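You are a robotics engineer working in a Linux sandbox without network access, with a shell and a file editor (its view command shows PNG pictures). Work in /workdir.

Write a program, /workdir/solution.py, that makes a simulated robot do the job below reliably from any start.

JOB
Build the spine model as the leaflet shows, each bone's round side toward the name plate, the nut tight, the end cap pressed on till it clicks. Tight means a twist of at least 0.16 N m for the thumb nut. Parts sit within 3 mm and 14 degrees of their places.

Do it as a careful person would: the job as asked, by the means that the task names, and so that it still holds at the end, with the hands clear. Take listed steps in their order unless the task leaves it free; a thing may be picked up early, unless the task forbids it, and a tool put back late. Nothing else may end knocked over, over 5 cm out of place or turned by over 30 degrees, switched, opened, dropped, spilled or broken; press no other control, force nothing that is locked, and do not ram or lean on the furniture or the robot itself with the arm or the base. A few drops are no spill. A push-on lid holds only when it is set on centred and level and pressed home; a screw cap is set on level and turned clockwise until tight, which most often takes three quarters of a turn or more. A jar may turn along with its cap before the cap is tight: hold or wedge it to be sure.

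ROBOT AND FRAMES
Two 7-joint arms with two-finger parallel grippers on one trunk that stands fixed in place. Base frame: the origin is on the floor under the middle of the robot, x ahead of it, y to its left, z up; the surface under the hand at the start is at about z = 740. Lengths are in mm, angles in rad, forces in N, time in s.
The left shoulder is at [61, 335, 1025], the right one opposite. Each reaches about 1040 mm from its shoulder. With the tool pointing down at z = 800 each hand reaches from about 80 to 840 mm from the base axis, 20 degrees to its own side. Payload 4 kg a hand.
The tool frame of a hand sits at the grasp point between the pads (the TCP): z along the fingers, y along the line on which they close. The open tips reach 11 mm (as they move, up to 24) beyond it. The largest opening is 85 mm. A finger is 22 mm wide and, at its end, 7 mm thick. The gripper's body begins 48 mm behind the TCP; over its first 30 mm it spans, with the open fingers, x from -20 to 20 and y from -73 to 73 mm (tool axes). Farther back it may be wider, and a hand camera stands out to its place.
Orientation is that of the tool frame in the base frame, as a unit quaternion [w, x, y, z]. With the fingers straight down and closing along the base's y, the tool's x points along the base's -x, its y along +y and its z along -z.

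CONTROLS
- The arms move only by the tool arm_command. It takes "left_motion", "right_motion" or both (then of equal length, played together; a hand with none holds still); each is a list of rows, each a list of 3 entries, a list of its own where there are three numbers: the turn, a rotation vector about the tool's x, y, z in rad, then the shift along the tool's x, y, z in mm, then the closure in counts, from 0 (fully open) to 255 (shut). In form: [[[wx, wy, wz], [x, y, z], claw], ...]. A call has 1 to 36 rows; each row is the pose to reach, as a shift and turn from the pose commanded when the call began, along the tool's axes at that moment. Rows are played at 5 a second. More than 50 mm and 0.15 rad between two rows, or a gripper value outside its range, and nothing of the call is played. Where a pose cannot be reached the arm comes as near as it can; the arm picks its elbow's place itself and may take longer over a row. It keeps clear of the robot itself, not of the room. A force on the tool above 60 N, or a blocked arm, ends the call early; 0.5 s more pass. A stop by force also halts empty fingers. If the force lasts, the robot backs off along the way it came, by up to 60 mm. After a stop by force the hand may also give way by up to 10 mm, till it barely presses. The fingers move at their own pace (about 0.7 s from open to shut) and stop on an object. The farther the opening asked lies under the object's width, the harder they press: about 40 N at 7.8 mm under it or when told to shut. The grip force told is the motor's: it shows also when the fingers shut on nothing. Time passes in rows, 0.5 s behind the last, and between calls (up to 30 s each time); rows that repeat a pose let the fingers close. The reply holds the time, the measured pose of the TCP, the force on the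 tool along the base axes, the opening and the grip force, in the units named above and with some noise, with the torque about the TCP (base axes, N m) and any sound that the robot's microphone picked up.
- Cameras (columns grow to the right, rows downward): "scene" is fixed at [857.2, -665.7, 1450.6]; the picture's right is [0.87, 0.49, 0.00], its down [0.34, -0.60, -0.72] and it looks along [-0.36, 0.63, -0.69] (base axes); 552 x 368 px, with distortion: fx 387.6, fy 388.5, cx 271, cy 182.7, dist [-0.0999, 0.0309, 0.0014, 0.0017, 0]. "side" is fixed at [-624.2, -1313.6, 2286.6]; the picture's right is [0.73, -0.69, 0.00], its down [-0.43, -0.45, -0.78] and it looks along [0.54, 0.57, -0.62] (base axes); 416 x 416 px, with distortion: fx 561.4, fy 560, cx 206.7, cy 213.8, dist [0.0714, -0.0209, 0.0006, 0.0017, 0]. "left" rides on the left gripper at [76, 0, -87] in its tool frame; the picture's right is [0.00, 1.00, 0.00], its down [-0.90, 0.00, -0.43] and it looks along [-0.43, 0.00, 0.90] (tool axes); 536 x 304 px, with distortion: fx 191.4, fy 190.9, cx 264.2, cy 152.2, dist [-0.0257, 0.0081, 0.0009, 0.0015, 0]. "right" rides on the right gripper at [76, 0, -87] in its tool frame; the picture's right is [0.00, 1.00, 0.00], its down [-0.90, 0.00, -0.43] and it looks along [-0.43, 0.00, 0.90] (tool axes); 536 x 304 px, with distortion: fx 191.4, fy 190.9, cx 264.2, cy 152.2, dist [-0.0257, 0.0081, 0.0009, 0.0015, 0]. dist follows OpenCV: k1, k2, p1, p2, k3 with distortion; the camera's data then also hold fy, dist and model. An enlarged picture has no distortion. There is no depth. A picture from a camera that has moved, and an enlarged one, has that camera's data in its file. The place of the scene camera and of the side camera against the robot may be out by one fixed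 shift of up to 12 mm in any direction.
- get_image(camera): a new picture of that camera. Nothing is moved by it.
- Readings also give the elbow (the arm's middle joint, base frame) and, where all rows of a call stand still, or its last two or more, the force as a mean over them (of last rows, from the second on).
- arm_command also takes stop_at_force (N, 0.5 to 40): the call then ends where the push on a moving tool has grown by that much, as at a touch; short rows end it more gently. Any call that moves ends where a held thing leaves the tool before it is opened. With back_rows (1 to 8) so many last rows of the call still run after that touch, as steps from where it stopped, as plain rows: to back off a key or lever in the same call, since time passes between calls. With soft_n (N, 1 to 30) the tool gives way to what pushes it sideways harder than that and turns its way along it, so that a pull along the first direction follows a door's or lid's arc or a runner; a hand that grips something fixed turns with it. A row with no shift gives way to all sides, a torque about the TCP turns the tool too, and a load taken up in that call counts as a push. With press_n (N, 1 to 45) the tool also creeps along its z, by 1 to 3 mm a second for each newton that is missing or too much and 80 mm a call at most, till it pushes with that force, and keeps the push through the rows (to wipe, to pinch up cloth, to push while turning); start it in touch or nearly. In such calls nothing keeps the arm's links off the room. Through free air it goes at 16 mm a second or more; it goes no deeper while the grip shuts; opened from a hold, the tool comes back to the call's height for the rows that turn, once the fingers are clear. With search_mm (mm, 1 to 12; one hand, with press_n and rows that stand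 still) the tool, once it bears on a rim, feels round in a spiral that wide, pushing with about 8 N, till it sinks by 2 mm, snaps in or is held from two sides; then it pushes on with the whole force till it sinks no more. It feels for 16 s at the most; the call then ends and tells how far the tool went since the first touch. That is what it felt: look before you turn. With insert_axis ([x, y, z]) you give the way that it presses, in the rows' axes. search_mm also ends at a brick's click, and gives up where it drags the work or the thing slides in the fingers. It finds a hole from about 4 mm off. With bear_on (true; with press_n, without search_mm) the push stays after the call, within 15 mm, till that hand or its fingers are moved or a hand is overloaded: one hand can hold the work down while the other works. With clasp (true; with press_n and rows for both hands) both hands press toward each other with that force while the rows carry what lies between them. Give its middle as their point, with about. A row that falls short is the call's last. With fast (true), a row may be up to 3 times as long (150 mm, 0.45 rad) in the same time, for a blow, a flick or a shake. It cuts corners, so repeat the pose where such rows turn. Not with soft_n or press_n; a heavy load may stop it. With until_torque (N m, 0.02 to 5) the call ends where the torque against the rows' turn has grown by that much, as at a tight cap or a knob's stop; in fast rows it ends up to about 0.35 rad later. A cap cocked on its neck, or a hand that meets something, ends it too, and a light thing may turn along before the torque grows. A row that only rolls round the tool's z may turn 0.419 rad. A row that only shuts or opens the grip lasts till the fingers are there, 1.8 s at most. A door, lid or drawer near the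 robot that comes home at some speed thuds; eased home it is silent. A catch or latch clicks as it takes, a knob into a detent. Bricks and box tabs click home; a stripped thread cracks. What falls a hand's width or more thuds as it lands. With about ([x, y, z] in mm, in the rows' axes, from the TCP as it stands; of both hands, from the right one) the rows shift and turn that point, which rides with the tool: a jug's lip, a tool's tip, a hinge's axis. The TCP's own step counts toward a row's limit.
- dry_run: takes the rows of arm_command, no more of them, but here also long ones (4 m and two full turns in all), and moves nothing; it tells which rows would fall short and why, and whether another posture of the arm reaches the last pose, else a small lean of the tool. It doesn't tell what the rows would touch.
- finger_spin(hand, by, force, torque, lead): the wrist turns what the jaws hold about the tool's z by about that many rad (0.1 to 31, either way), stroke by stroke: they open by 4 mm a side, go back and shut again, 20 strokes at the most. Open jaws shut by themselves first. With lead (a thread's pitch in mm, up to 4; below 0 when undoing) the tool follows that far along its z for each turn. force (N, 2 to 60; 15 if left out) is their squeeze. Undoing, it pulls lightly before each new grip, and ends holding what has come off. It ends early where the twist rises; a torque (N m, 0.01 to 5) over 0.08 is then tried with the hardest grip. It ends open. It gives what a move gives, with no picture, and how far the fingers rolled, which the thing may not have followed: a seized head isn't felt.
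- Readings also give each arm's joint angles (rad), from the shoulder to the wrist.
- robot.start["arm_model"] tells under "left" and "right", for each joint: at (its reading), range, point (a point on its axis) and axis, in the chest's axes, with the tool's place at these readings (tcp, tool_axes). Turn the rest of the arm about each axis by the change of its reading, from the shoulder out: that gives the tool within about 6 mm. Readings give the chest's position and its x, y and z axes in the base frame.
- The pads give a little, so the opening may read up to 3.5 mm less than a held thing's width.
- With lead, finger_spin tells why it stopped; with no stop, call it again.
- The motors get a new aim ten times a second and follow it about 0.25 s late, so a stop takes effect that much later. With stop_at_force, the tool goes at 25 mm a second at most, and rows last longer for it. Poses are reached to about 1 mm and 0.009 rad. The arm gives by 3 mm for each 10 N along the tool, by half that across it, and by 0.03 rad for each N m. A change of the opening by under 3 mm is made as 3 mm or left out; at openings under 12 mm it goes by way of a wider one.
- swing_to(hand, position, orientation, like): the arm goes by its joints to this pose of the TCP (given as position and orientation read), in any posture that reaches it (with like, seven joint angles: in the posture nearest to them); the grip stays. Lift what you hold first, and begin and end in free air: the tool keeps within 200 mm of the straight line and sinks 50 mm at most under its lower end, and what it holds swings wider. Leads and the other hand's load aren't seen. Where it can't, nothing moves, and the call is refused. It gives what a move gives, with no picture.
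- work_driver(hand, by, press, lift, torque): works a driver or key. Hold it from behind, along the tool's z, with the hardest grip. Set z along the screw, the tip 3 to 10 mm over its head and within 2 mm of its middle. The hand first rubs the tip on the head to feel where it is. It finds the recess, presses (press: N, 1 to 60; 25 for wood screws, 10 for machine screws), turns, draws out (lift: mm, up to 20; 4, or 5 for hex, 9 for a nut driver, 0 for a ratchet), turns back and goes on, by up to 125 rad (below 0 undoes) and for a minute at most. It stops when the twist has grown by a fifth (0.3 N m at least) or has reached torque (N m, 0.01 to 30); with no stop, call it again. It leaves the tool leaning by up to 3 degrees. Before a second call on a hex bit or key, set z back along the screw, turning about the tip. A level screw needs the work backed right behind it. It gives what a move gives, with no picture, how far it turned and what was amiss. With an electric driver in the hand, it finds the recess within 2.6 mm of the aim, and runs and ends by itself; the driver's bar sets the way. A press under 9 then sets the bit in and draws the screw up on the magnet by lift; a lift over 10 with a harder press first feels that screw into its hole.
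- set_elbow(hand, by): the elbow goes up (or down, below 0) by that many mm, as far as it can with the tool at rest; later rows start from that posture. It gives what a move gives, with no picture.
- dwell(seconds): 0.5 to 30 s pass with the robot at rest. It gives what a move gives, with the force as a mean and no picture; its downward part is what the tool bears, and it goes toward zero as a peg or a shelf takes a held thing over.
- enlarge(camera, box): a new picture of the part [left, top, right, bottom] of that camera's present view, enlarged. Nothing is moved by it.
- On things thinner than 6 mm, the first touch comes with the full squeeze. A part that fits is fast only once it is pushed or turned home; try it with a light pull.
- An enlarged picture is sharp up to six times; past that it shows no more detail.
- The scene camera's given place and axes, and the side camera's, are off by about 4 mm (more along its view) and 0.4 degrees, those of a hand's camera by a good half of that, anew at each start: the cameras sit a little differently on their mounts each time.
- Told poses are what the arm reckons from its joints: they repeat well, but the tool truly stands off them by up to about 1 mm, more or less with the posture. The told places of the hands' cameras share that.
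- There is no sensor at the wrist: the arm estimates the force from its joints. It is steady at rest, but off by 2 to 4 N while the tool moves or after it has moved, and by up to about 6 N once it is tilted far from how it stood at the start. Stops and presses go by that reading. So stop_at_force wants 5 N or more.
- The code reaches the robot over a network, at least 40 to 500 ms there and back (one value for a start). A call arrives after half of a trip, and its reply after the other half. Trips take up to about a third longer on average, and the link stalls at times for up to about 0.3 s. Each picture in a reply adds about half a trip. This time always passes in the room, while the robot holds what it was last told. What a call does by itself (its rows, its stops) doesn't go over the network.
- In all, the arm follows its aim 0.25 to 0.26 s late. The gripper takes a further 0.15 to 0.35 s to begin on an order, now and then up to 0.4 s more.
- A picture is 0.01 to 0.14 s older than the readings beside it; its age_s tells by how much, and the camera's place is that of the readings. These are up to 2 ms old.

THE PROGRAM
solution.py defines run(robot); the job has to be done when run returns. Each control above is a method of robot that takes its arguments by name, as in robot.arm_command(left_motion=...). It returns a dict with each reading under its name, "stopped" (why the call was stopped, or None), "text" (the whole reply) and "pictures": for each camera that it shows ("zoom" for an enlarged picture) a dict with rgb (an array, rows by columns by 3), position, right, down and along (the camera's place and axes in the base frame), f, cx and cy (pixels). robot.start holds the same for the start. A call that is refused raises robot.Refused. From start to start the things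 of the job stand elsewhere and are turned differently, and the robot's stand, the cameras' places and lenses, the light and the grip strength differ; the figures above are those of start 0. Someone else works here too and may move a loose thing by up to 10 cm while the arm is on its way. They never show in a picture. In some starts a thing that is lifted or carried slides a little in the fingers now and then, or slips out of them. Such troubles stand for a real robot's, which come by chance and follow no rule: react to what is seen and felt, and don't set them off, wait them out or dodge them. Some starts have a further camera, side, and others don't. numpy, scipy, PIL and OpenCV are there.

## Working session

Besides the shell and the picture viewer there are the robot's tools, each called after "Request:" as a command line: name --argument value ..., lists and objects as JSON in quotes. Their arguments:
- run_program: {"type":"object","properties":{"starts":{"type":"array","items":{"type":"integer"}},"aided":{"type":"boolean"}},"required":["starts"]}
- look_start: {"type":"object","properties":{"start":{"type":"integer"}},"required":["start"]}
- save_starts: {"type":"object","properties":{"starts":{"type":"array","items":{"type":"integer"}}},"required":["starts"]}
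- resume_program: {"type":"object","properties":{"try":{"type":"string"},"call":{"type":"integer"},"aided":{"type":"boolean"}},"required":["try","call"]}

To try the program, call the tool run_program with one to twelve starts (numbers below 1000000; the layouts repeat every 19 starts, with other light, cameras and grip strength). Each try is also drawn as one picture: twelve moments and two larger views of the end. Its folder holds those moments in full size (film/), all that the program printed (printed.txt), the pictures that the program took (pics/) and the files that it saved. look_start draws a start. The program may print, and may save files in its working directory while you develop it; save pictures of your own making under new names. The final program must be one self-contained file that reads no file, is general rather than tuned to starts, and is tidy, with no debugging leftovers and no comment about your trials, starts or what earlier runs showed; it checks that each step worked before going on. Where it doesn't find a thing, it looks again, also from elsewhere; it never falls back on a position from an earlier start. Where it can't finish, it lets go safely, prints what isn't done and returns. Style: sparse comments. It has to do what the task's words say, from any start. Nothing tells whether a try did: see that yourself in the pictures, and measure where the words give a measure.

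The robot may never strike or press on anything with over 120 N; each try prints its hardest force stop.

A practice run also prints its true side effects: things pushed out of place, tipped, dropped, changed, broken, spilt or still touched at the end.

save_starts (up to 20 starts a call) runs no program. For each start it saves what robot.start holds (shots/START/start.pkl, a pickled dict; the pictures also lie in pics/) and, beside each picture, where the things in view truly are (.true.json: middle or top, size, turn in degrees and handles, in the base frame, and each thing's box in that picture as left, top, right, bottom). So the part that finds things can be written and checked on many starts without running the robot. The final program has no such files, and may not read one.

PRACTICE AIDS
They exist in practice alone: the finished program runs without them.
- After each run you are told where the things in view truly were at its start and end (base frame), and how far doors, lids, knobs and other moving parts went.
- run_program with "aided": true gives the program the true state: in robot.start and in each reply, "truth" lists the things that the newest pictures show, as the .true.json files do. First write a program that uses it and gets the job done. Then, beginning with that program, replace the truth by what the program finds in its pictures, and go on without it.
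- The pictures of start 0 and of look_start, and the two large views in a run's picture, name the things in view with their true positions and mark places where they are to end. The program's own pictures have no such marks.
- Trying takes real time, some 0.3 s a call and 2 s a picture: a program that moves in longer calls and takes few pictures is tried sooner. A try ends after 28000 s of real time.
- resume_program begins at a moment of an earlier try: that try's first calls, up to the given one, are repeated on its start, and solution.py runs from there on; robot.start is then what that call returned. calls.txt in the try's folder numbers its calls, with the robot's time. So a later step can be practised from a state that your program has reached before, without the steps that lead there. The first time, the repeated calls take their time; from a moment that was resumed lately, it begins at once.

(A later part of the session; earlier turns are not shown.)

```bash
cd /workdir && ls && wc -l src/*.py dev/*.py && cat dev/mk.sh && cat src/a_geom.py src/b_see.py
```

```text
bak
dev
pics
runs
shots
solution.py
src
start0
   103 src/a_geom.py
   133 src/b_see.py
   188 src/c_shapes.py
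   201 src/d_arm.py
   115 src/e_plan.py
   159 src/f_scene.py
   169 src/g_grip.py
   296 src/h_job.py
    49 dev/base.py
    47 dev/calib.py
    10 dev/data.py
     3 dev/ed.py
    39 dev/exp1.py
    34 dev/exp2.py
    29 dev/exp3.py
    18 dev/exp4.py
    50 dev/exp_data.py
    35 dev/expbase.py
    31 dev/fake.py
    40 dev/fit0.py
    23 dev/kin.py
    16 dev/lib.py
    66 dev/log.py
    10 dev/mont.py
    14 dev/replay.py
    54 dev/shapes.py
    11 dev/show.py
    15 dev/t1.py
    30 dev/t2.py
    34 dev/t3.py
    24 dev/util.py
  2046 total
#!/bin/bash
cd /workdir; cat src/*.py > solution.py; [ "$1" = final ] || cat dev/log.py $1 >> solution.py; python3 -m py_compile solution.py && rm -rf __pycache__
"""Builds the spine model: threads the bones and discs on the rod, then collar, nut and cap."""
from collections import namedtuple

import cv2
import numpy as np
from scipy.spatial.transform import Rotation

UP = np.array([0.0, 0.0, 1.0])
TABLE_Z = 740.0


class Trouble(Exception):
    """A step that did not work out."""


# ---------------------------------------------------------------- geometry

def rot(v):
    return Rotation.from_rotvec(v).as_matrix()


def rotvec(R):
    return Rotation.from_matrix(R).as_rotvec()


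def yawed(a):
    return rot([0.0, 0.0, a])


def yaw_of(T):
    return np.arctan2(T[1, 0], T[0, 0])


def lean_of(T):
    return np.arccos(np.clip(T[2, 2], -1, 1))


def wrap(a):
    return (a + np.pi) % (2 * np.pi) - np.pi


def norm(v):
    return np.linalg.norm(v, axis=-1)


def unit(v):
    return v / np.maximum(norm(v), 1e-9)[..., None]


def frame(p=(0, 0, 0), R=np.eye(3)):
    T = np.eye(4)
    T[:3, :3], T[:3, 3] = R, p
    return T


def inv(T):
    return np.linalg.inv(T)


def apply(T, P):
    return np.asarray(P, float) @ T[:3, :3].T + T[:3, 3]


def shifted(T, d):
    return frame(T[:3, 3] + d, T[:3, :3])


def levelled(R):
    """These axes tipped upright by the shortest way."""
    return rot(unit(np.cross(R[:3, 2], UP)) * lean_of(R)) @ R[:3, :3]


def apart(A, B):
    return norm(A[:3, 3] - B[:3, 3]), norm(rotvec(A[:3, :3] @ B[:3, :3].T))


def slant(azimuth, tilt):
    """Tool axes that point down, leaning by tilt toward the azimuth, with the camera on top."""
    return yawed(azimuth) @ rot([0.0, -tilt, 0.0]) @ np.diag([1.0, -1.0, -1.0])


def plumb(T):
    return slant(yaw_of(T), 0)


def prism(T, half, top, rounding=0.0):
    """An upright obstacle with a rounded rectangle as its footprint."""
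    return [T[0, 3], T[1, 3], yaw_of(T), half[0], half[1], rounding, top]


def gaps(centres, radii, prisms):
    """For sets of spheres, each sphere's distance to the nearest prism."""
    x, y, yaw, hx, hy, rounding, top = np.asarray(prisms, np.float32).T
    c = centres.astype(np.float32)[..., None]
    dx, dy = c[..., 0, :] - x, c[..., 1, :] - y
    u = np.abs(dx * np.cos(yaw) + dy * np.sin(yaw)) - hx
    v = np.abs(dy * np.cos(yaw) - dx * np.sin(yaw)) - hy
    side = np.hypot(np.maximum(u, 0), np.maximum(v, 0)) + np.minimum(np.maximum(u, v), 0) - rounding
    over = c[..., 2, :] - top
    d = np.hypot(np.maximum(side, 0), np.maximum(over, 0)) + np.minimum(np.maximum(side, over), 0)
    return d.min(-1) - radii


# ---------------------------------------------------------------- seeing

OPPONENTS = np.array([[1 / 3, 1.5, 0], [1 / 3, -1.5, 1.5], [1 / 3, 0, -1.5]], np.float32)
RANDOM = np.random.default_rng(0)
Fit = namedtuple("Fit", "pose score snug")


def blurred(image, sigma):
    return cv2.GaussianBlur(image, (0, 0), sigma)


class Shot:
    """A picture with its camera, prepared for things at about that distance."""

    def __init__(self, picture, eye, distance):
        self.eye = eye
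        self.axes = np.array([picture[k] for k in ("right", "down", "along")])
        self.f, self.centre = picture["f"], np.array([picture["cx"], picture["cy"]])
        self.scale = self.f / distance
        light = blurred(picture["rgb"].astype(np.float32), 0.8) + 20
        self.light, self.colours = light @ OPPONENTS, np.log(light) @ OPPONENTS
        down, right = np.gradient(blurred(self.colours, max(0.4, 0.3 * self.scale)) * self.scale, axis=(0, 1))
        tensor = np.stack([right ** 2 - down ** 2, 2 * right * down, right ** 2 + down ** 2], 2).sum(-1)
        tensor = blurred(tensor, 0.8 * self.scale)
        self.grain = tensor[..., :2] / (tensor[..., 2:] + 0.04 ** 2)

    def sample(self, image, rays, smooth=False):
        """The image along rays from the eye, and whether they lie within it."""
        c = rays @ self.axes.T.astype(np.float32)
        uv = (self.centre + self.f * c[..., :2] / np.maximum(c[..., 2:], 1)).astype(np.float32)
        last = np.array(image.shape[1::-1]) - 1
        inside = ((uv >= 1) & (uv < last)).all(-1)
        if smooth:
            return cv2.remap(image, uv, None, cv2.INTER_LINEAR, borderMode=cv2.BORDER_REPLICATE), inside
        uv = (uv * inside[..., None] + 0.5).astype(int)
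        return image[uv[..., 1], uv[..., 0]], inside

    def edges(self, shape, poses):
        """For each pose: rays to the shape's edges, the directions across them, and how well they show."""
        R = poses[:, :3, :3].astype(np.float32)
        rays = shape.points - (self.eye - poses[:, :3, 3]).astype(np.float32)[:, None] @ R
        across = np.cross(unit(rays), shape.tangents)
        shows = norm(across) * (np.minimum(*((rays * face).sum(-1) for face in shape.faces)) <= 0)
        across = unit(across)
        rays += across * (np.sign((across * shape.bulges).sum(-1)) * norm(shape.bulges))[..., None]
        return rays @ R.transpose(0, 2, 1), across @ R.transpose(0, 2, 1), shows

    def outline_match(self, shape, poses):
        rays, across, shows = self.edges(shape, poses)
        grain, inside = self.sample(self.grain, rays)
        x, y = np.moveaxis(unit(across @ self.axes[:2].T), -1, 0)
        return ((grain[..., 0] * (x * x - y * y) + grain[..., 1] * 2 * x * y) * shows * inside).sum(1) / shows.sum(1)

    def colour_match(self, shape, poses):
        rays = shape.spots @ poses[:, :3, :3].transpose(0, 2, 1) + (poses[:, :3, 3] - self.eye)[:, None]
        colours, inside = self.sample(self.colours, rays)
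        off = colours - shape.colours
        weights = 1 / shape.tolerances ** 2
        light = (off * weights).sum(1) / (weights.sum(0) + len(weights) * np.array([1.5, 6, 6]))
        return (np.exp(-0.5 * ((off - light[:, None]) ** 2 * weights).sum(-1)) * inside).mean(1)

    def offsets(self, shape, pose, reach):
        """How far across each expected edge the picture's edge lies."""
        rays, across, shows = (v[0] for v in self.edges(shape, pose[None]))
        steps = np.linspace(-reach, reach, 25)
        light, inside = self.sample(self.light, rays[:, None] + steps[:, None] * across[:, None], True)
        slope = norm(np.gradient(light, steps, axis=1)) / light[:, :, :1].mean(1)
        peaks = (slope[:, 1:-1] >= slope[:, :-2]) & (slope[:, 1:-1] > slope[:, 2:])
        best = np.argmax(peaks * np.sqrt(slope[:, 1:-1]) * np.exp(-(steps[1:-1] / reach) ** 2), 1)
        row = np.arange(len(best))
        a, b, c = (slope[row, best + k] for k in range(3))
        offset = steps[best + 1] + np.clip(0.5 * (a - c) / np.minimum(a - 2 * b + c, -1e-6), -1, 1) * reach / 12
        weight = shows * inside.all(1) * peaks[row, best] * np.minimum(b / 0.12, 1)
        return rays + self.eye, across, offset, weight, shows

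    def blobs(self, size, count):
        """Rays, each one mm down, to where something of about that size stands out."""
        contrast = blurred(self.colours, 0.8 * size * self.scale) - blurred(self.colours, 0.3 * size * self.scale)
        contrast = contrast[..., 0] if size < 10 or size > 50 else norm(contrast)
        window = np.ones((int(size * self.scale) | 1,) * 2)
        v, u = np.nonzero((contrast == cv2.dilate(contrast, window)) & (contrast > 0.06))
        order = np.argsort(-contrast[v, u])[:count]
        rays = np.c_[(np.c_[u, v][order] - self.centre) / self.f, np.ones(len(order))] @ self.axes
        return (rays / -rays[:, 2:])[rays[:, 2] < -0.3]


def match(shots, shape, poses):
    """How well the shape in each of these poses explains the pictures, up to 1."""
    total = 0
    for shot in shots:
        colour = shot.colour_match(shape, poses) if len(shape.spots) else 1
        total = total + shot.outline_match(shape, poses) * (0.3 + 0.7 * colour)
    return total / len(shots)


def scattered(poses, spread):
    noise = RANDOM.normal(size=(len(poses), 6)) * spread
    poses = poses.copy()
    poses[:, :3, :3] = rot(noise[:, 3:]) @ poses[:, :3, :3]
    poses[:, :3, 3] += noise[:, :3]
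    return poses


def settle(shots, shape, pose, prior, spread):
    """Draws the pose onto the edges in the pictures; spread tells how loosely the prior holds it."""
    stiffness = (0.5 / np.maximum(spread, 1e-5)) ** 2
    finest = max(0.7, 2.0 / shots[0].scale)
    for reach in finest * np.array([2.5, 1.8, 1.3, 1, 1]):
        seen = [shot.offsets(shape, pose, reach) for shot in shots]
        points, across, offset, weight, shows = (np.concatenate(v) for v in zip(*seen))
        J = np.hstack([across, np.cross(points - pose[:3, 3], across)])
        home = np.r_[prior[:3, 3] - pose[:3, 3], rotvec(prior[:3, :3] @ pose[:3, :3].T)]
        step = np.zeros(6)
        for _ in range(5):
            w = weight / (1 + ((offset - J @ step) / (0.3 * reach)) ** 2)
            step = np.linalg.solve(J.T @ (J * w[:, None]) + np.diag(stiffness), J.T @ (w * offset) + stiffness * home)
        pose = frame(pose[:3, 3] + step[:3], rot(step[3:]) @ pose[:3, :3])
    return pose, w.sum() / shows.sum()


def fit(shots, shape, seeds, spread, tries=1500):
    """The pose near one of the seeds that fits the pictures best, and how well it does."""
    seeds, spread = np.reshape(seeds, (-1, 4, 4)), np.array(spread, float)
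    poses, origin = seeds, np.arange(len(seeds))
    for share, keep in ((1, 40), (0.5, 25), (0.3, 12), (0.15, 3)):
        picks = RANDOM.integers(len(poses), size=int(tries * max(share, 0.3)))
        poses, origin = np.vstack([poses, scattered(poses[picks], share * spread)]), np.r_[origin, origin[picks]]
        best = np.argsort(-match(shots, shape, poses))[:keep]
        poses, origin = poses[best], origin[best]
    pose, snug = max((settle(shots, shape, p, seeds[i], spread) for p, i in zip(poses, origin)), key=lambda r: r[1])
    return Fit(pose, match(shots, shape, pose[None])[0], snug)
```

```bash
cd /workdir && cat src/c_shapes.py src/d_arm.py
```

```text
# ---------------------------------------------------------------- shapes
# A part's frame sits on its top face in the middle of the hole, x away from the round side.
# An edge is a point, its tangent, how far the body bulges beside it, and the two faces that meet there.

ROD_LENGTH, THREAD_LENGTH, BASE_HEIGHT, BOARD_HEIGHT, RIM_HEIGHT = 273.0, 36.0, 14.0, 9.0, 11.0
# The middle between the pads, the approach, the width, how far the tips go below that middle,
# whether the hand may slant much, and how much worse than the best hold this is.
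Hold = namedtuple("Hold", "middle azimuth width depth slants cost", defaults=[True, 0.0])
IVORY, SHADOW = (5.4, 0.05, 0.2), (4.0, 0.2, 0.35)


def oval(a, b, power=2.3, corners=16):
    t = np.arange(corners) * 2 * np.pi / corners
    d = np.c_[np.cos(t), np.sin(t)]
    return np.sign(d) * np.abs(d) ** (2 / power) * [a, b]


def circle(radius):
    return oval(radius, radius, 2, 24 if radius > 4 else 12)


def oblong(a, b, x=0.0, y=0.0):
    return np.array([[a, b], [-a, b], [-a, -b], [a, -b]]) + [x, y]


def rim(corners, z, each=1, face=1, hole=False, rounding=0.0):
    """The edges round a level face that looks up (1) or down (-1), or round a hole in it."""
    edges = []
    for a, b in zip(corners, np.roll(corners, -1, 0)):
        along = np.r_[unit(b - a), 0]
        out = np.cross(along, UP)
        edges += [[[*(a + k * (b - a)), z] - rounding * out, along, rounding * out, face * UP, face * UP if hole else out]
                  for k in np.linspace(0, 1, each + 2)[1:-1]]
    return np.array(edges)


def peg(a, b, radii, count, round_end=True, face=0):
    """The outline of a round peg from a to b, or of the upper (1) or lower (-1) side of a blade."""
    a, b = np.array(a, float), np.array(b, float)
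    along = unit(b - a)
    side = unit(np.cross(along, [0.01, 0.003, 1]))
    edges = [(a + k * (b - a), along, s * side * np.interp(k, [0, 1], radii))
             for k in np.linspace(0, 1, count) for s in (1, -1)]
    if round_end:
        edges += [(b, side * np.cos(w) - along * np.sin(w), radii[1] * (along * np.cos(w) + side * np.sin(w)))
                  for w in (-0.8, 0, 0.8)]
    return np.array([[*e, -face * e[2], -face * e[2]] for e in edges])


def drum(radius, top, bottom):
    return np.vstack([rim(circle(radius), top), rim(circle(radius), bottom, face=-1),
                      peg([0, 0, top - 1.5], [0, 0, bottom + 1.5], (radius, radius), 4, False)])


def mirrored(edges):
    return np.vstack([edges, edges * [1, -1, 1]])


def paint(colour, tolerance, *spots):
    """Spots with their log brightness, red-green and green-blue."""
    return [[*spot, *colour, *tolerance] for spot in spots]


def ring_of(radius, z, count=4):
    return [(*p, z) for p in oval(radius, radius, 2, count)]


class Shape:
    """What a thing looks like, the room it takes and where it can be gripped.

    blocks: x, y, half length along x and y, rounding, top.
    turns: in how many ways it fits on the rod. leans: at which angles it may be found lying.
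    """

    def __init__(self, name, edges, spots=(), height=0.0, blocks=((0,) * 6,), holds=(), turns=1, leans=(0,)):
        self.name, self.height, self.blocks, self.holds = name, height, blocks, holds
        self.turns, self.leans = turns, np.radians(leans)
        self.points, self.tangents, self.bulges, *self.faces = np.vstack(edges).astype(np.float32).transpose(1, 0, 2)
        self.spots, self.colours, self.tolerances = np.array(spots, np.float32).reshape(-1, 3, 3).transpose(1, 0, 2)
        self.balls = np.array([[x + k * a, y + k * b, (top - height) / 2, np.hypot(r, (top + height) / 2)]
                               for x, y, a, b, r, top in blocks for k in ((-1, 0, 1) if a + b else (0,))])
        x, y, a, b, r, _ = np.transpose(blocks)
        front, back = (x - a - r).min(), (x + a + r).max()
        self.middle = np.array([(front + back) / 2, 0, -height / 2])
        self.radius = max((back - front) / 2, (b + r).max())

    def lowest(self, pose):
        return min(apply(pose, [x + k * a, y + k * b, z])[2] - r * np.sin(lean_of(pose))
                   for x, y, a, b, r, top in self.blocks for z in (top, -self.height) for k in (1, -1))

    def resting(self, R):
        """Turned like this, with its middle over the origin and its lowest point at that height."""
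        return frame([*(-R @ self.middle)[:2], -self.lowest(frame(R=R))], R)

    def prisms(self, pose):
        """The thing in this pose as upright obstacles."""
        tip, found = np.sin(lean_of(pose)), []
        for x, y, a, b, r, top in self.blocks:
            ends = apply(pose, [[x + k * a, y + k * b, z] for z in (top, -self.height) for k in (1, -1)])
            run = (ends[0] - ends[1])[:2] / 2
            found.append([*ends.mean(0)[:2], np.arctan2(run[1], run[0]), norm(run), 0,
                          r + tip * (top + self.height) / 2, ends[:, 2].max() + tip * r])
        return found


def vertebra(colour, tint, a, b, span):
    """a and b: half the body's depth and width; span: how far the side processes reach."""
    knob = np.array([a + 18.5, 0.52 * b + 4.4, 0.4])
    edges = [rim(oval(a, b), -1.3, 2), rim(oblong(4.3, 4.3), 0, 4, hole=True),
             mirrored(peg([a + 10.3, span - 20, -7.6], [a + 13.1, span - 2.7, -6.3], (4, 2.7), 6)),
             mirrored(peg(knob - [3, 1, 6], knob, (4.2, 4.2), 2)),
             *(peg([a + 28, 0, z], [a + 41.8, 0, z], (3.9, 3.9), 4, face=f) for z, f in ((-10.8, 1), (-17, -1)))]
    spots = (paint(IVORY, (0.25, 0.1, 0.12), *ring_of(10, 0)) + paint(SHADOW, (0.7, 0.3, 0.3), (0, 0, 0))
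             + paint(np.add(IVORY, tint), (0.4, 0.3, 0.3), (a + 35, 0, -12), (a + 41, 0, -12),
                     *((a + 12.5, s * (span - d), -6.5) for s in (1, -1) for d in (4, 8))))
    blocks = [(0, 0, 0, b - a + 1, a, 0), (a + 12, 0, 0, span - 4, 4.5, -3), (a + 12, 0, 0, 6, 13, -2),
              (knob[0], 0, 0, knob[1], 4.5, 5), (a + 32, 0, 10, 0, 4.5, -6)]
    holds = [Hold((0, 0, z), azimuth, 2 * b - 0.6, depth, azimuth == 0, cost)
             for z, depth, cost in ((-12, 11, 0), (-6, 5, 1.4)) for azimuth in (0, np.pi)]
    return Shape(f"{colour}-tipped vertebra", edges, spots, 25.0, blocks, holds)


def all_round(z, width, depth):
    return [Hold((0, 0, z), azimuth, width, depth) for azimuth in np.arange(24) * np.pi / 12]


SACRUM = Shape(
    "sacrum",
    [rim(oval(18.2, 25.5), -0.7, 2), rim(oblong(4.3, 4.3), 0, 4, hole=True),
     mirrored(peg([3.7, 29, -18], [3.8, 38, -14.4], (13.8, 13.4), 4)),
     mirrored(peg([22.2, 15.2, -7.9], [28.2, 17, -2.2], (4.4, 4.4), 3))],
    paint(IVORY, (0.25, 0.1, 0.12), *ring_of(11, 0), (27, 16.5, -2), (27, -16.5, -2),
          *((4, y, -10) for y in (-44, -33, 33, 44))) + paint(SHADOW, (0.6, 0.3, 0.3), (0, 0, 0), (1, 1, 0)),
    59.5, [(0, 0, 0, 8, 18.5, 0), (4, 0, 0, 37, 15.5, -4), (26, 0, 0, 16.5, 7, 3)],
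    [Hold((4, 35 * wing, -17), way * np.pi / 2, 29.6, 12, way != wing)
     for wing in (-1, 1) for way in (-1, 1)])
DISC = Shape(
    "disc", [rim(oval(17.0, 23.5), -4.3, 2, rounding=7), rim(oblong(4.3, 4.3), 0, 4, hole=True)],
    paint((5.3, -0.24, -0.12), (0.3, 0.13, 0.13), *ring_of(10, 0), (0, 17, 0), (0, -17, 0)),
    9.0, [(0, 0, 0, 7, 17.3, 0)],
    [Hold((0, 0, -4.5), k * np.pi / 6, 2 * (oval(17, 23.5) @ yawed(k * np.pi / 6)[:2, 1]).max(), 3.7,
          k % 3 == 0, 1.0 if k % 3 else 0.0) for k in range(12)], turns=2)
VERTEBRAE = [vertebra("red", (-0.55, 1.1, -0.05), 17.6, 25.7, 43.2),
             vertebra("yellow", (-0.3, 0.15, 1.1), 17.1, 24.6, 41.4),
             vertebra("green", (-0.55, -0.7, 0.5), 16.6, 23.5, 44.1),
             vertebra("blue", (-0.45, -0.45, -0.8), 16.1, 22.1, 39.6),
             vertebra("purple", (-0.45, 0.5, -1.05), 15.5, 20.5, 35.0)]
COLLAR = Shape(
    "steel collar", [drum(11, 0, -9), rim(circle(3.3), 0, hole=True)],
    paint((5.2, 0.05, 0.05), (0.5, 0.15, 0.2), *ring_of(7.3, 0)),
    9.0, [(0, 0, 0, 0, 11, 0)], all_round(-4.5, 22, 3.7), turns=12, leans=(0, 45, 90))
NUT = Shape(
    "thumb nut", [drum(14.8, 0, -10), rim(circle(3), 0, hole=True), rim(circle(7.5), -13, face=-1, hole=True),
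                  rim(circle(3), -13, face=-1, hole=True)],
    paint((4.8, 0.4, 1.4), (0.5, 0.25, 0.5), *ring_of(10.5, -2)),
    13.0, [(0, 0, 0, 0, 15, 0)], all_round(-5, 29.5, 6), turns=12, leans=(0, 45, 90, 135, 180))
CAP = Shape(
    "end cap", [drum(7, -3, -16), rim(circle(4.3), 0), rim(circle(2.9), -16, face=-1, hole=True)],
    paint((4.2, 0, 0), (0.45, 0.2, 0.2), (0, 0, -2), (0, 0, -13), *ring_of(4, -8)),
    16.0, [(0, 0, 0, 0, 7, 0)], all_round(-8, 14, 5), turns=12, leans=(0, 90, 180))
ORDER = [SACRUM, *(shape for bone in VERTEBRAE for shape in (DISC, bone)), DISC, COLLAR, NUT, CAP]

STAND = Shape(
    "stand", [rim(oblong(65, 75, 8), 0, 14), rim(oblong(16, 65, -38), 0, 8, hole=True)],
    paint((4.4, 0, -0.05), (0.4, 0.15, 0.15), *((x, y, 0) for x in (-10, 25, 62) for y in (-62, -25, 25, 62)))
    + paint((5.2, 0.2, 0.7), (0.4, 0.25, 0.4), *((-46, y, 0) for y in (-58, -46, 46, 58))),
    BASE_HEIGHT, [(8, 0, 65, 75, 0, 0)])
BOARD = Shape("board", [mirrored(rim(oblong(150, 5.2, 0, 365), RIM_HEIGHT, 12, hole=True)),
                        *(peg([x, -350, 0], [x, 350, 0], (0, 0), 25, False) for x in (-150, 150))])
LEAFLET = Shape(
    "leaflet", [peg([0, -212, 2], [0, 212, 2], (0, 0), 30, False),
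                mirrored(peg([4, 212, 3], [44, 212, 72], (0, 0), 10, False))],
    paint((5.45, 0, 0), (0.2, 0.12, 0.15), *((x, y, 1.7 * x) for x in (14, 22) for y in (-50, -5, 60, 110, 195))))
PADS = Shape("finger pads", [mirrored(np.vstack([
    *(peg([11, y, -24], [11, y, 6], (0, 0), 8, False) for y in (44.1, 49.2)),
    peg([-11, 42.55, -24], [-11, 42.55, 6], (0, 0), 6, False), peg([-6, 42.55, 11.5], [6, 42.55, 11.5], (0, 0), 6, False),
    peg([11, 45, 8.2], [11, 48.5, 8.2], (0, 0), 4, False), peg([11, 45, -26], [11, 48.5, -26], (0, 0), 4, False)]))])


def rod_shape(bare):
    """The upper end of the rod, of which that length is bare; its frame is on the tip."""
    thread = min(bare, THREAD_LENGTH)
    edges = [rim(circle(2.2), 0), peg([0, 0, -2], [0, 0, 2 - thread], (2.9, 2.9), int(thread / 2), False)]
    if bare > THREAD_LENGTH + 15:
        edges += [peg([*p, -THREAD_LENGTH - 4], [*p, -min(bare, 80)], (0, 0), 3, False) for p in oblong(4, 4)]
    return Shape("rod", edges)


# ---------------------------------------------------------------- arms

OPEN = 85.0
CAMERA_AT = np.array([76.0, 0.0, -87.0])
CAMERA_AXES = np.array([[0, 1, 0], [-0.9026, 0, -0.4305], [-0.4305, 0, 0.9026]])
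HAND_BODY = np.array([[0, -20, -70, 23], [0, 20, -70, 23], [-43, 0, -95, 19], [-43, 0, -113, 19],
                      [82, 0, -100, 20], [55, 0, -115, 12], [0, 0, -125, 42], [58, -28, -155, 26],
                      [58, 28, -155, 26], [0, 0, -170, 45], [0, 0, -215, 46], [0, 0, -260, 50]], float)


def tip_reach(width):
    """How far the finger tips stand beyond the TCP at this opening."""
    return np.sqrt(57.15 ** 2 - (width / 2 - 5) ** 2) - 32.4


def claw_for(width):
    return int(np.interp(width, [0, 11, 25.1, 45.2, 65.4, OPEN], [255, 220, 180, 120, 60, 0]))


def hand_spheres(width):
    tip, w = tip_reach(width), width / 2
    finger = [[x, w + 3.5, tip - 3.5, 3.6] for x in (-7.5, 0, 7.5)]
    finger += [[x, w + 6, tip - z, 6.2] for x in (-5, 5) for z in (13, 26)] + [[0, w + 4, tip - 19, 8]]
    links = [[x, y, z, 12] for x in (-8, 8) for y, z in ((w + 14, tip - 46), (w / 2 + 37, tip / 2 - 60), (62, -66))]
    mirror = [1, -1, 1, 1]
    return np.vstack([finger, np.multiply(finger, mirror), links, np.multiply(links, mirror), HAND_BODY])


class Link:
    """The robot with its newest readings."""

    def __init__(self, robot):
        self.robot, self.now, self.heard = robot, robot.start, ""

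    def call(self, name, **args):
        try:
            self.now = getattr(self.robot, name)(**args)
        except self.robot.Refused as why:
            raise Trouble(f"{name} was refused: {why}") from None
        self.heard += str(self.now.get("heard", ""))
        return self.now


class Arm:
    def __init__(self, link, name):
        self.link, self.name, self.side = link, name, 1 if name == "left" else -1
        model, chest = link.now["arm_model"][name], np.array(link.now["chest position"])
        self.zero, (self.low, self.high) = np.array(model["at"]), np.array(model["range"]).T
        self.points, self.axes = np.array(model["point"]) + chest, unit(np.array(model["axis"]))
        self.tool = frame(model["tcp"] + chest, rot(rotvec(np.array(model["tool_axes"]).T)))
        self.cross = [np.cross(np.eye(3), a) for a in self.axes]
        self.aim, self.claw, self.resting = self.pose, 0, self.joints
        self.lens = link.now["pictures"][name]
        self.mount_error = np.zeros(3)
        self.load = np.zeros((0, 4))

    def read(self, what):
        return np.array(self.link.now[f"{self.name}_{what}"], float)

    @property
    def pose(self):
        return frame(self.read("position"), Rotation.from_quat(np.roll(self.read("orientation"), -1)).as_matrix())

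    @property
    def joints(self):
        return self.read("joint angles")

    @property
    def width(self):
        return float(self.read("grip_width"))

    @property
    def hand(self):
        return np.vstack([hand_spheres(self.width), self.load])

    def chain(self, q):
        """Tool place, tool axes, joint points and joint axes for a batch of postures."""
        turn = np.atleast_2d(q) - self.zero
        n = len(turn)
        R, t = np.tile(np.eye(3), (n, 1, 1)), np.zeros((n, 3))
        points, axes = np.empty((n, 7, 3)), np.empty((n, 7, 3))
        for j, K in enumerate(self.cross):
            points[:, j], axes[:, j] = R @ self.points[j] + t, R @ self.axes[j]
            a = turn[:, j, None, None]
            R = R @ (np.eye(3) + np.sin(a) * K + (1 - np.cos(a)) * (K @ K))
            t = points[:, j] - R @ self.points[j]
        return R @ self.tool[:3, 3] + t, R @ self.tool[:3, :3], points, axes

    def solve(self, T, q, rounds):
        """Postures near q that reach the poses T, and whether they do."""
        for _ in range(rounds):
            p, R, points, axes = self.chain(q)
            miss = np.hstack([(T[..., :3, 3] - p) / 300, rotvec(T[..., :3, :3] @ R.transpose(0, 2, 1))])
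            J = np.concatenate([np.cross(axes, p[:, None] - points) / 300, axes], 2)
            step = (J @ np.linalg.solve(J.transpose(0, 2, 1) @ J + 1e-3 * np.eye(6), miss[..., None]))[..., 0]
            q = q + step / np.maximum(1, np.abs(step).max(1) / 0.5)[:, None]
        return q, norm(miss) < 0.004

    def postures(self, T):
        """For each pose, postures with several elbow places and both wrist flips."""
        wrist = T[:, :3, 3] - 310 * T[:, :3, 2] - self.points[1]
        toward = -self.side * np.arctan2(wrist[:, 1], wrist[:, 0])
        seeds = [np.stack(np.broadcast_arrays(toward + 0.8 * swivel, 0.6, swivel, 1.5, 0, 1.0, 0), 1)
                 for swivel in (-1.3, -0.7, -0.2, 0.4)] + [np.tile(self.joints, (len(T), 1))]
        index = np.tile(np.arange(len(T)), len(seeds))
        q, _ = self.solve(T[index], np.vstack(seeds), 18)
        flipped = (q + [0, 0, 0, 0, np.pi, 0, np.pi]) * [1, 1, 1, 1, 1, -1, 1]
        index = np.tile(index, 2)
        q, reached = self.solve(T[index], wrap(np.vstack([q, flipped])), 3)
        keep = reached & (self.slack(q) > 0)
        return index[keep], q[keep]

    def slack(self, q):
        """How far postures stay from the joints' ends and from a stretched elbow."""
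        return np.minimum(q - self.low - [0, 0, 0, 0.2, 0, 0, 0], self.high - q).min(-1) - 0.08

    def spheres(self, q, hand):
        p, R, points, _ = self.chain(q)
        shoulder, elbow, wrist = points[:, 1:2], points[:, 3:4], points[:, 5:6]
        upper = shoulder + np.array([0.4, 0.7, 1.0])[:, None] * (elbow - shoulder)
        fore = elbow + np.linspace(0.125, 1, 8)[:, None] * (wrist - elbow)
        centres = np.concatenate([hand[:, :3] @ R.transpose(0, 2, 1) + p[:, None], upper, fore], 1)
        return centres, np.concatenate([hand[:, 3], [55, 55, 65, 60], np.full(6, 50), [58]])

    def move(self, T, step=45.0, rest=0, **options):
        """Goes straight to the pose T. Tells why it was stopped, if it was."""
        change = inv(self.aim) @ T
        shift, turn = change[:3, 3], rotvec(change[:3, :3])
        n = int(np.clip(np.ceil(max(norm(shift) / step, norm(turn) / 0.12)), 1, 36 - rest))
        rows = [[(turn * i / n).tolist(), (shift * i / n).tolist(), self.claw] for i in range(1, n + 1)]
        stopped = self.link.call("arm_command", **{f"{self.name}_motion": rows + rows[-1:] * rest}, **options)["stopped"]
        distance, angle = apart(self.pose, T)
        self.aim = self.pose if stopped or distance > 2.0 or angle > 0.025 else T
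        return stopped

    def go(self, T, step=45.0):
        """A straight move that has to arrive."""
        for _ in range(3):
            stopped = self.move(T, step)
            if stopped:
                raise Trouble(f"the {self.name} hand was stopped ({stopped})")
            if self.aim is T:
                return
        raise Trouble(f"the {self.name} hand cannot get there")

    def feel(self, T, force, slow):
        """Goes toward T until it touches something, the last mm slowly. Tells whether it did."""
        way = T[:3, 3] - self.aim[:3, 3]
        if norm(way) > slow + 3 and self.move(shifted(T, -slow * unit(way)), 8, stop_at_force=force):
            return True
        return bool(self.move(T, 1.5, stop_at_force=force))

    def press(self, force):
        rows = [[[0, 0, 0], [0, 0, 0], self.claw]] * 10
        self.link.call("arm_command", **{f"{self.name}_motion": rows}, press_n=force,
                       insert_axis=(-self.pose[2, :3]).tolist())

    def spin(self, by, torque):
        stopped = self.link.call("finger_spin", hand=self.name, by=by, lead=1.0, torque=torque)["stopped"]
        self.aim, self.claw = self.pose, claw_for(self.width)
        return stopped

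    def holds(self, width):
        return -4.5 < self.width - width < 3 and self.read("gripper_force") > 5

    def swing(self, q, T=None):
        if T is None:
            p, R, _, _ = self.chain(q)
            T = frame(p[0], R[0])
        quaternion = np.roll(Rotation.from_matrix(T[:3, :3]).as_quat(), 1)
        reply = self.link.call("swing_to", hand=self.name, position=T[:3, 3].tolist(),
                               orientation=quaternion.tolist(), like=q.tolist())
        arrived = not reply["stopped"] and apart(self.pose, T)[0] < 3
        self.aim = T if arrived else self.pose
        if not arrived:
            raise Trouble(f"the {self.name} arm did not arrive ({reply['stopped']})")

    def set_width(self, width):
        if claw_for(width) != self.claw:
            self.claw = claw_for(width)
            self.move(self.aim, rest=2)

    def look(self, point, span):
        """An enlarged picture that shows about span mm around the point."""
        x, y, z = CAMERA_AXES @ (apply(inv(self.pose), point) - CAMERA_AT)
        size, f = np.array(self.lens["rgb"].shape[1::-1]), self.lens["f"]
        half = size / np.clip(size[1] * z / (f * span), 1.2, 6) / 2
        middle = np.clip([self.lens["cx"] + f * x / z, self.lens["cy"] + f * y / z], half, size - half)
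        box = np.r_[middle - half, middle + half].tolist()
        picture = self.link.robot.enlarge(camera=self.name, box=box)["pictures"]["zoom"]
        tool_axes = np.array([picture[k] for k in ("right", "down", "along")]).T @ CAMERA_AXES
        return Shot(picture, self.pose[:3, 3] + tool_axes @ (CAMERA_AT + self.mount_error), z)

    def calibrate(self):
        """Finds how far the camera sits off its told place, from how it sees its own open fingers."""
        if not self.mount_error.any():
            pads = fit([self.look(apply(self.pose, [0, 0, -8]), 85)], PADS, self.pose, [2.5] * 3 + [0.003] * 3)
            if pads.score > 0.5:
                self.mount_error = -apply(inv(self.pose), pads.pose[:3, 3])
```

```bash
cd /workdir && cat src/e_plan.py src/f_scene.py
```

```text
# ---------------------------------------------------------------- planning

LEAST_ROOM, TRAVEL_ROOM = 0.5, 15.0


def free_room(centres, radii, prisms):
    """The gap of every sphere; the arm's links and the hand's body are given extra room."""
    radii = radii + np.where(radii > 44, 12.0, np.where(radii > 15, 3.0, 0.0))
    return np.concatenate([gaps(centres[i:i + 200], radii, prisms) for i in range(0, len(centres), 200)])


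def hand_room(poses, hand, prisms):
    return free_room(hand[:, :3] @ poses[:, :3, :3].transpose(0, 2, 1) + poses[:, None, :3, 3], hand[:, 3], prisms)


class Planner:
    """Finds postures and ways that keep clear of the room, the parts and the other arm."""

    def __init__(self, arms):
        self.arms = arms

    def other(self, arm):
        return self.arms[1 - self.arms.index(arm)]

    def clearance(self, arm, q, prisms, hand):
        centres, radii = arm.spheres(q, hand)
        others, other_radii = self.other(arm).spheres(self.other(arm).resting, hand_spheres(OPEN))
        big, wide = radii > 15, other_radii > 11
        between_arms = norm(centres[:, big, None] - others[0, wide]) - radii[big, None] - other_radii[wide]
        tool = centres[:, :len(hand)]
        column = np.clip(tool, [*arm.points[0, :2], 0], arm.points[0] + 140 * UP)
        own = norm(tool - column) - hand[:, 3] - 75
        return np.minimum.reduce([free_room(centres, radii, prisms).min(1), between_arms.min((1, 2)) - 45, own.min(1)])

    def reach(self, arm, ways, prisms, hands):
        """For ways of equally many poses, with the hand as given for each: their costs and first postures."""
        ways = np.asarray(ways)
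        costs, starts = np.full(len(ways), np.inf), np.zeros((len(ways), 7))
        index, tightness = np.arange(len(ways)), np.zeros(len(ways))
        for k, hand in reversed(list(enumerate(hands))):
            room = hand_room(ways[index, k], hand, prisms)
            tightness[index] = np.maximum(tightness[index], (1 - room / np.where(hand[:, 3] > 10, 10, 3)).max(1))
            index = index[room.min(1) > LEAST_ROOM]
            if not len(index):
                return costs, starts
        which, first = arm.postures(ways[index, 0])
        index, q, slack = index[which], first, arm.slack(first)
        for k, hand in enumerate(hands):
            if len(q):
                q, reached = arm.solve(ways[index, k], q, 5)
                clear = reached & (self.clearance(arm, q, prisms, hand[hand[:, 3] > 15]) > LEAST_ROOM)
                slack = np.where(clear, np.minimum(slack, arm.slack(q)), -1)
                index, first, q, slack = (v[slack > 0] for v in (index, first, q, slack))
        if len(q):
            travel = np.abs(first - arm.joints)
            elbow = arm.chain(first)[2][:, 3, 2]
            cost = (0.5 * travel.max(1) + 0.1 * travel.sum(1) + 4 * np.maximum(0, 0.25 - slack)
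                    + np.maximum(0, 1250 - elbow) / 200 + 1.5 * tightness[index])
            for i in np.argsort(-cost):
                costs[index[i]], starts[index[i]] = cost[i], first[i]
        return costs, starts

    def route(self, arm, goal, prisms):
        """Postures to pass on the way to the goal. The way may be narrow only near its two ends."""
        ends, hand = np.array([arm.joints, goal]), arm.hand
        places = arm.chain(ends)[0]
        end_rooms = self.clearance(arm, ends, prisms, hand) - 1.5

        def passable(a, b):
            q = np.linspace(a, b, int(norm(b - a) / 0.025) + 3)
            needed = np.minimum(TRAVEL_ROOM, (end_rooms + 0.12 * norm(arm.chain(q)[0][:, None] - places)).min(1))
            return all((self.clearance(arm, q[k], prisms, hand) >= needed[k]).all()
                       for k in (slice(len(q) // 8, None, len(q) // 4 + 1), slice(None)))

        if passable(*ends):
            return [goal]
        trees = [[[ends[0]]], [[goal]]]
        for attempt in range(600):
            side = attempt % 2
            path = trees[side][RANDOM.integers(len(trees[side])) if attempt > 8 else 0]
            if attempt % 4 < 2:
                p, R, _, _ = arm.chain(path[-1])
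                lift = RANDOM.uniform([-120, -120, 0], [60, 120, 1180 - min(p[0, 2], 1100)]) * RANDOM.uniform(0.2, 1)
                via = arm.solve(frame(p[0] + lift, R[0]), path[-1][None], 8)[0][0]
            else:
                via = path[-1] + RANDOM.uniform() * (ends[1 - side] - path[-1])
                via += RANDOM.normal(size=7) * RANDOM.uniform(0.1, 0.3 + attempt / 600)
            if arm.slack(via) < 0 or not passable(path[-1], via):
                continue
            trees[side].append(path + [via])
            for rest in sorted(trees[1 - side], key=lambda r: 0.3 * len(r) + norm(r[-1] - via))[:3]:
                if passable(via, rest[-1]):
                    whole = path + [via] + rest[::-1]
                    return self.shortened(whole[::-1] if side else whole, passable)
        raise Trouble(f"no clear way for the {arm.name} arm")

    @staticmethod
    def shortened(path, passable):
        kept, at = [], 0
        while at < len(path) - 1:
            at = next((k for k in range(len(path) - 1, at + 1, -1) if passable(path[at], path[k])), at + 1)
            kept.append(path[at])
        return kept

    def travel(self, arm, goal, T, prisms):
        """Swings to the pose T in the posture goal, in legs short enough to be foreseen."""
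        legs, last = [], arm.joints
        for via in self.route(arm, goal, prisms):
            legs += list(np.linspace(last, via, int(np.abs(via - last).max()) + 2)[1:])
            last = via
        for q in legs[:-1]:
            arm.swing(q)
        arm.swing(goal, T)


# ---------------------------------------------------------------- the workplace

SURE = 0.4


class Thing:
    def __init__(self, shape, pose):
        self.shape, self.pose, self.failures = shape, pose, 0

    @property
    def middle(self):
        return apply(self.pose, self.shape.middle)


def turns(count):
    return [frame(R=yawed(2 * np.pi * k / count)) for k in range(count)]


class Scene:
    """Where the stand, the board and the parts are."""

    def __init__(self):
        self.stand = self.board = self.leaflet = None
        self.loose, self.stack, self.mirages = [], [], []

    @property
    def tip(self):
        return shifted(self.stand, ROD_LENGTH * UP)

    @property
    def stack_height(self):
        return sum(shape.height for shape in self.stack)

    def seat(self, shape):
        """Where the part comes to rest when it is put on the rod next."""
        height = {NUT: ROD_LENGTH - 5.5, CAP: ROD_LENGTH + 8.3}.get(shape, self.stack_height + shape.height)
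        return shifted(self.stand, height * UP)

    def drop(self, shape):
        """How far the part goes down from where it meets the rod's tip."""
        return self.tip[2, 3] + shape.height - self.seat(shape)[2, 3]

    def floors(self):
        rims = [prism(self.board @ frame([0, y, 0]), (150, 5.5), self.board[2, 3] + RIM_HEIGHT)
                for y in (-365, 365)]
        return [prism(frame(), (3000, 3000), TABLE_Z), prism(self.board, (150, 370), self.board[2, 3]), *rims,
                prism(self.stand @ frame([8, 0, 0]), (65, 75), self.stand[2, 3])]

    def level(self, points, radius=0.0):
        """The highest ground within the radius of each point; within is all round if it is below zero."""
        points = np.atleast_2d(points) * [1, 1, 0] - 1000 * UP
        return np.max([np.where(gaps(points, radius, [floor]) < 0, floor[-1], 0) for floor in self.floors()], 0)

    def prisms(self, without=None):
        """All obstacles: the post, the walls to the left and behind, the leaning leaflet, and the work."""
        found = [prism(frame(), (0, 0), 2500, 50)]
        if self.board is None:
            return found + [prism(frame([750, 0, 0]), (500, 900), 1050), prism(frame([1500, 0, 0]), (500, 900), 2500),
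                            prism(frame([0, 1075, 0]), (2000, 500), 2500)]
        found += [prism(self.leaflet @ frame([200 + x, 0, 0]), (200, 220), TABLE_Z + z)
                  for x, z in ((-1, 24), (14, 50), (29, 85), (49, 130), (75, 190), (110, 280))]
        found += [prism(self.board @ frame([880, 0, 0]), (500, 2000), 2500),
                  prism(self.board @ frame([0, 1210, 0]), (2000, 500), 2500), prism(self.stand, (4, 4), self.tip[2, 3])]
        heights = np.cumsum([shape.height for shape in self.stack])
        things = [Thing(shape, shifted(self.stand, z * UP)) for shape, z in zip(self.stack, heights)] + self.loose
        return found + self.floors() + [p for t in things if t is not without for p in t.shape.prisms(t.pose)]

    def find_stand(self, shots, near):
        z, found = TABLE_Z + BOARD_HEIGHT + BASE_HEIGHT, []
        for shot in shots:
            seeds = [frame(shot.eye + ray * (shot.eye[2] - z)) @ turn @ frame([-25, 0, 0])
                     for ray in shot.blobs(90, 3) for turn in turns(24)]
            if seeds:
                rough = fit([shot], STAND, seeds, [18, 18, 0, 0, 0, 0.12], 5000)
                found.append(fit([shot], STAND, rough.pose, [4, 4, 0, 0, 0, 0.04]) if rough.score > 0.1 else rough)
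        best = max(found, key=lambda f: f.score, default=None)
        if best is None or best.score < SURE:
            raise Trouble("the stand is not to be seen")
        self.stand = best.pose
        if self.board is None:
            board = fit(shots, BOARD, self.stand @ frame([58, 0, -BASE_HEIGHT]), [30, 30, 0, 0, 0, 0.02]).pose
            self.board = fit(near, BOARD, board, [3, 3, 0, 0, 0, 0.005], 500).pose
            seeds = [self.board @ frame([190, y, -BOARD_HEIGHT]) for y in range(-100, 401, 50)]
            self.leaflet = fit(shots[:1], LEAFLET, seeds, [18, 25, 0, 0, 0, 0.06], 6000).pose

    def sightings(self, shot, shapes):
        holes, lumps = shot.blobs(8, 25), shot.blobs(18, 20)
        for shape in shapes:
            small = shape.radius < 20
            rays = np.vstack([holes, lumps]) if small else holes
            ground = self.level(shot.eye + rays * (shot.eye[2] - TABLE_Z - shape.height - 5))
            rests = np.array([turn @ shape.resting(rot([0, lean, 0])) for lean in shape.leans
                              for turn in turns(24 if not small else 12 if 0 < lean < 3 else 1)])
            marks = rests[:, :3] @ [*(shape.middle * small), 1]
            seeds = np.tile(rests, (len(rays), 1, 1, 1))
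            seeds[..., :2, 3] += (shot.eye + rays[:, None] * (shot.eye[2] - ground[:, None] - marks[:, 2])[..., None]
                                  - marks)[..., :2]
            seeds[..., 2, 3] += ground[:, None]
            if not len(seeds):
                continue
            scores = match([shot], shape, seeds.reshape(-1, 4, 4)).reshape(len(rays), -1)
            for i in np.argsort(-scores.max(1))[:8 if shape is DISC else 4 if small else 2]:
                if scores[i].max() > 0.12:
                    found = fit([shot], shape, seeds[i, np.argsort(-scores[i])[:4]], [2, 2, 1, 0.1, 0.1, 0.1], 400)
                    yield found.score, Thing(shape, found.pose)

    def find_parts(self, shots):
        """Replaces what is known of the loose parts by what the pictures show."""
        wanted = ORDER[len(self.stack):]
        seen = [s for shot in shots for s in self.sightings(shot, dict.fromkeys(wanted)) if s[0] > 0.3]

        def rank(sighting):
            score, thing = sighting
            doubts = sum(m.shape is thing.shape and norm(m.middle - thing.middle) < 15 for m in self.mirages)
            doubts += self.level(thing.middle)[0] == self.stand[2, 3]
            return 0.2 * doubts - score - 0.3 * (thing.shape.radius > 30)

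        self.loose = []
        for _, thing in sorted(seen, key=rank):
            taken = [prism(self.stand, (0, 0), 2000, 20), prism(self.leaflet @ frame([200, 0, 0]), (200, 212), 2000),
                     *(p for other in self.loose for p in other.shape.prisms(shifted(other.pose, 100 * UP)))]
            if thing.shape in wanted and gaps(thing.middle, 3, taken) > 0:
                wanted.remove(thing.shape)
                self.loose.append(thing)

    def measure(self, thing, shots):
        """Takes the part's pose from near pictures. Tells whether they show it."""
        shape, about = thing.shape, frame(thing.shape.middle)
        flips = [np.eye(4)] + [about @ frame(R=rot([0, np.pi, 0])) @ inv(about)] * (shape in (NUT, CAP))
        free = max([fit(shots, shape, thing.pose @ flip, [4, 4, 2.5, 0.15, 0.15, 0.12], 3000) for flip in flips],
                   key=lambda found: found.snug + found.score)
        middle, best = apply(free.pose, shape.middle), free
        if lean_of(free.pose) < 0.35:
            flat = shifted(shape.resting(levelled(free.pose)), [*middle[:2], self.level(free.pose[:3, 3], 6)[0]])
            firm = fit(shots, shape, flat, [1.5, 1.5, 0, 0, 0, 0.04])
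            best = free if free.snug > firm.snug + 0.06 else firm
        rivals = [match(shots, other, best.pose[None])[0] for other in VERTEBRAE if shape in VERTEBRAE]
        if best.score < SURE or best.score < max(rivals, default=0):
            self.mirages.append(thing)
            return False
        thing.pose = best.pose
        return True

    def free_spots(self, thing):
        """Level places with room for the part, roomy and near ones first."""
        spots = np.array([[x, y, 0.0] for x in np.arange(330, 720, 30) for y in np.arange(-480, 481, 30)])
        spots = np.vstack([spots + self.board[1, 3] * np.array([0, 1, 0]), thing.middle])
        spots[:, 2] = self.level(spots, thing.shape.radius + 8)
        flat = spots[:, 2] == self.level(spots, -thing.shape.radius - 8)
        others = [p for p in self.prisms(thing) if p[-1] > self.board[2, 3] + 12 or p[5] > 0]
        room = gaps(spots - 100 * UP, thing.shape.radius, others)
        cost = norm((spots - thing.middle)[:, :2]) + 0.7 * np.abs(spots[:, 0] - 520) - 3 * np.minimum(room, 70)
        chosen = []
        for i in np.argsort(cost):
            if flat[i] and room[i] > 12 and all(norm(spots[i] - spot) > 70 for spot in chosen):
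                chosen.append(spots[i])
        return chosen
```

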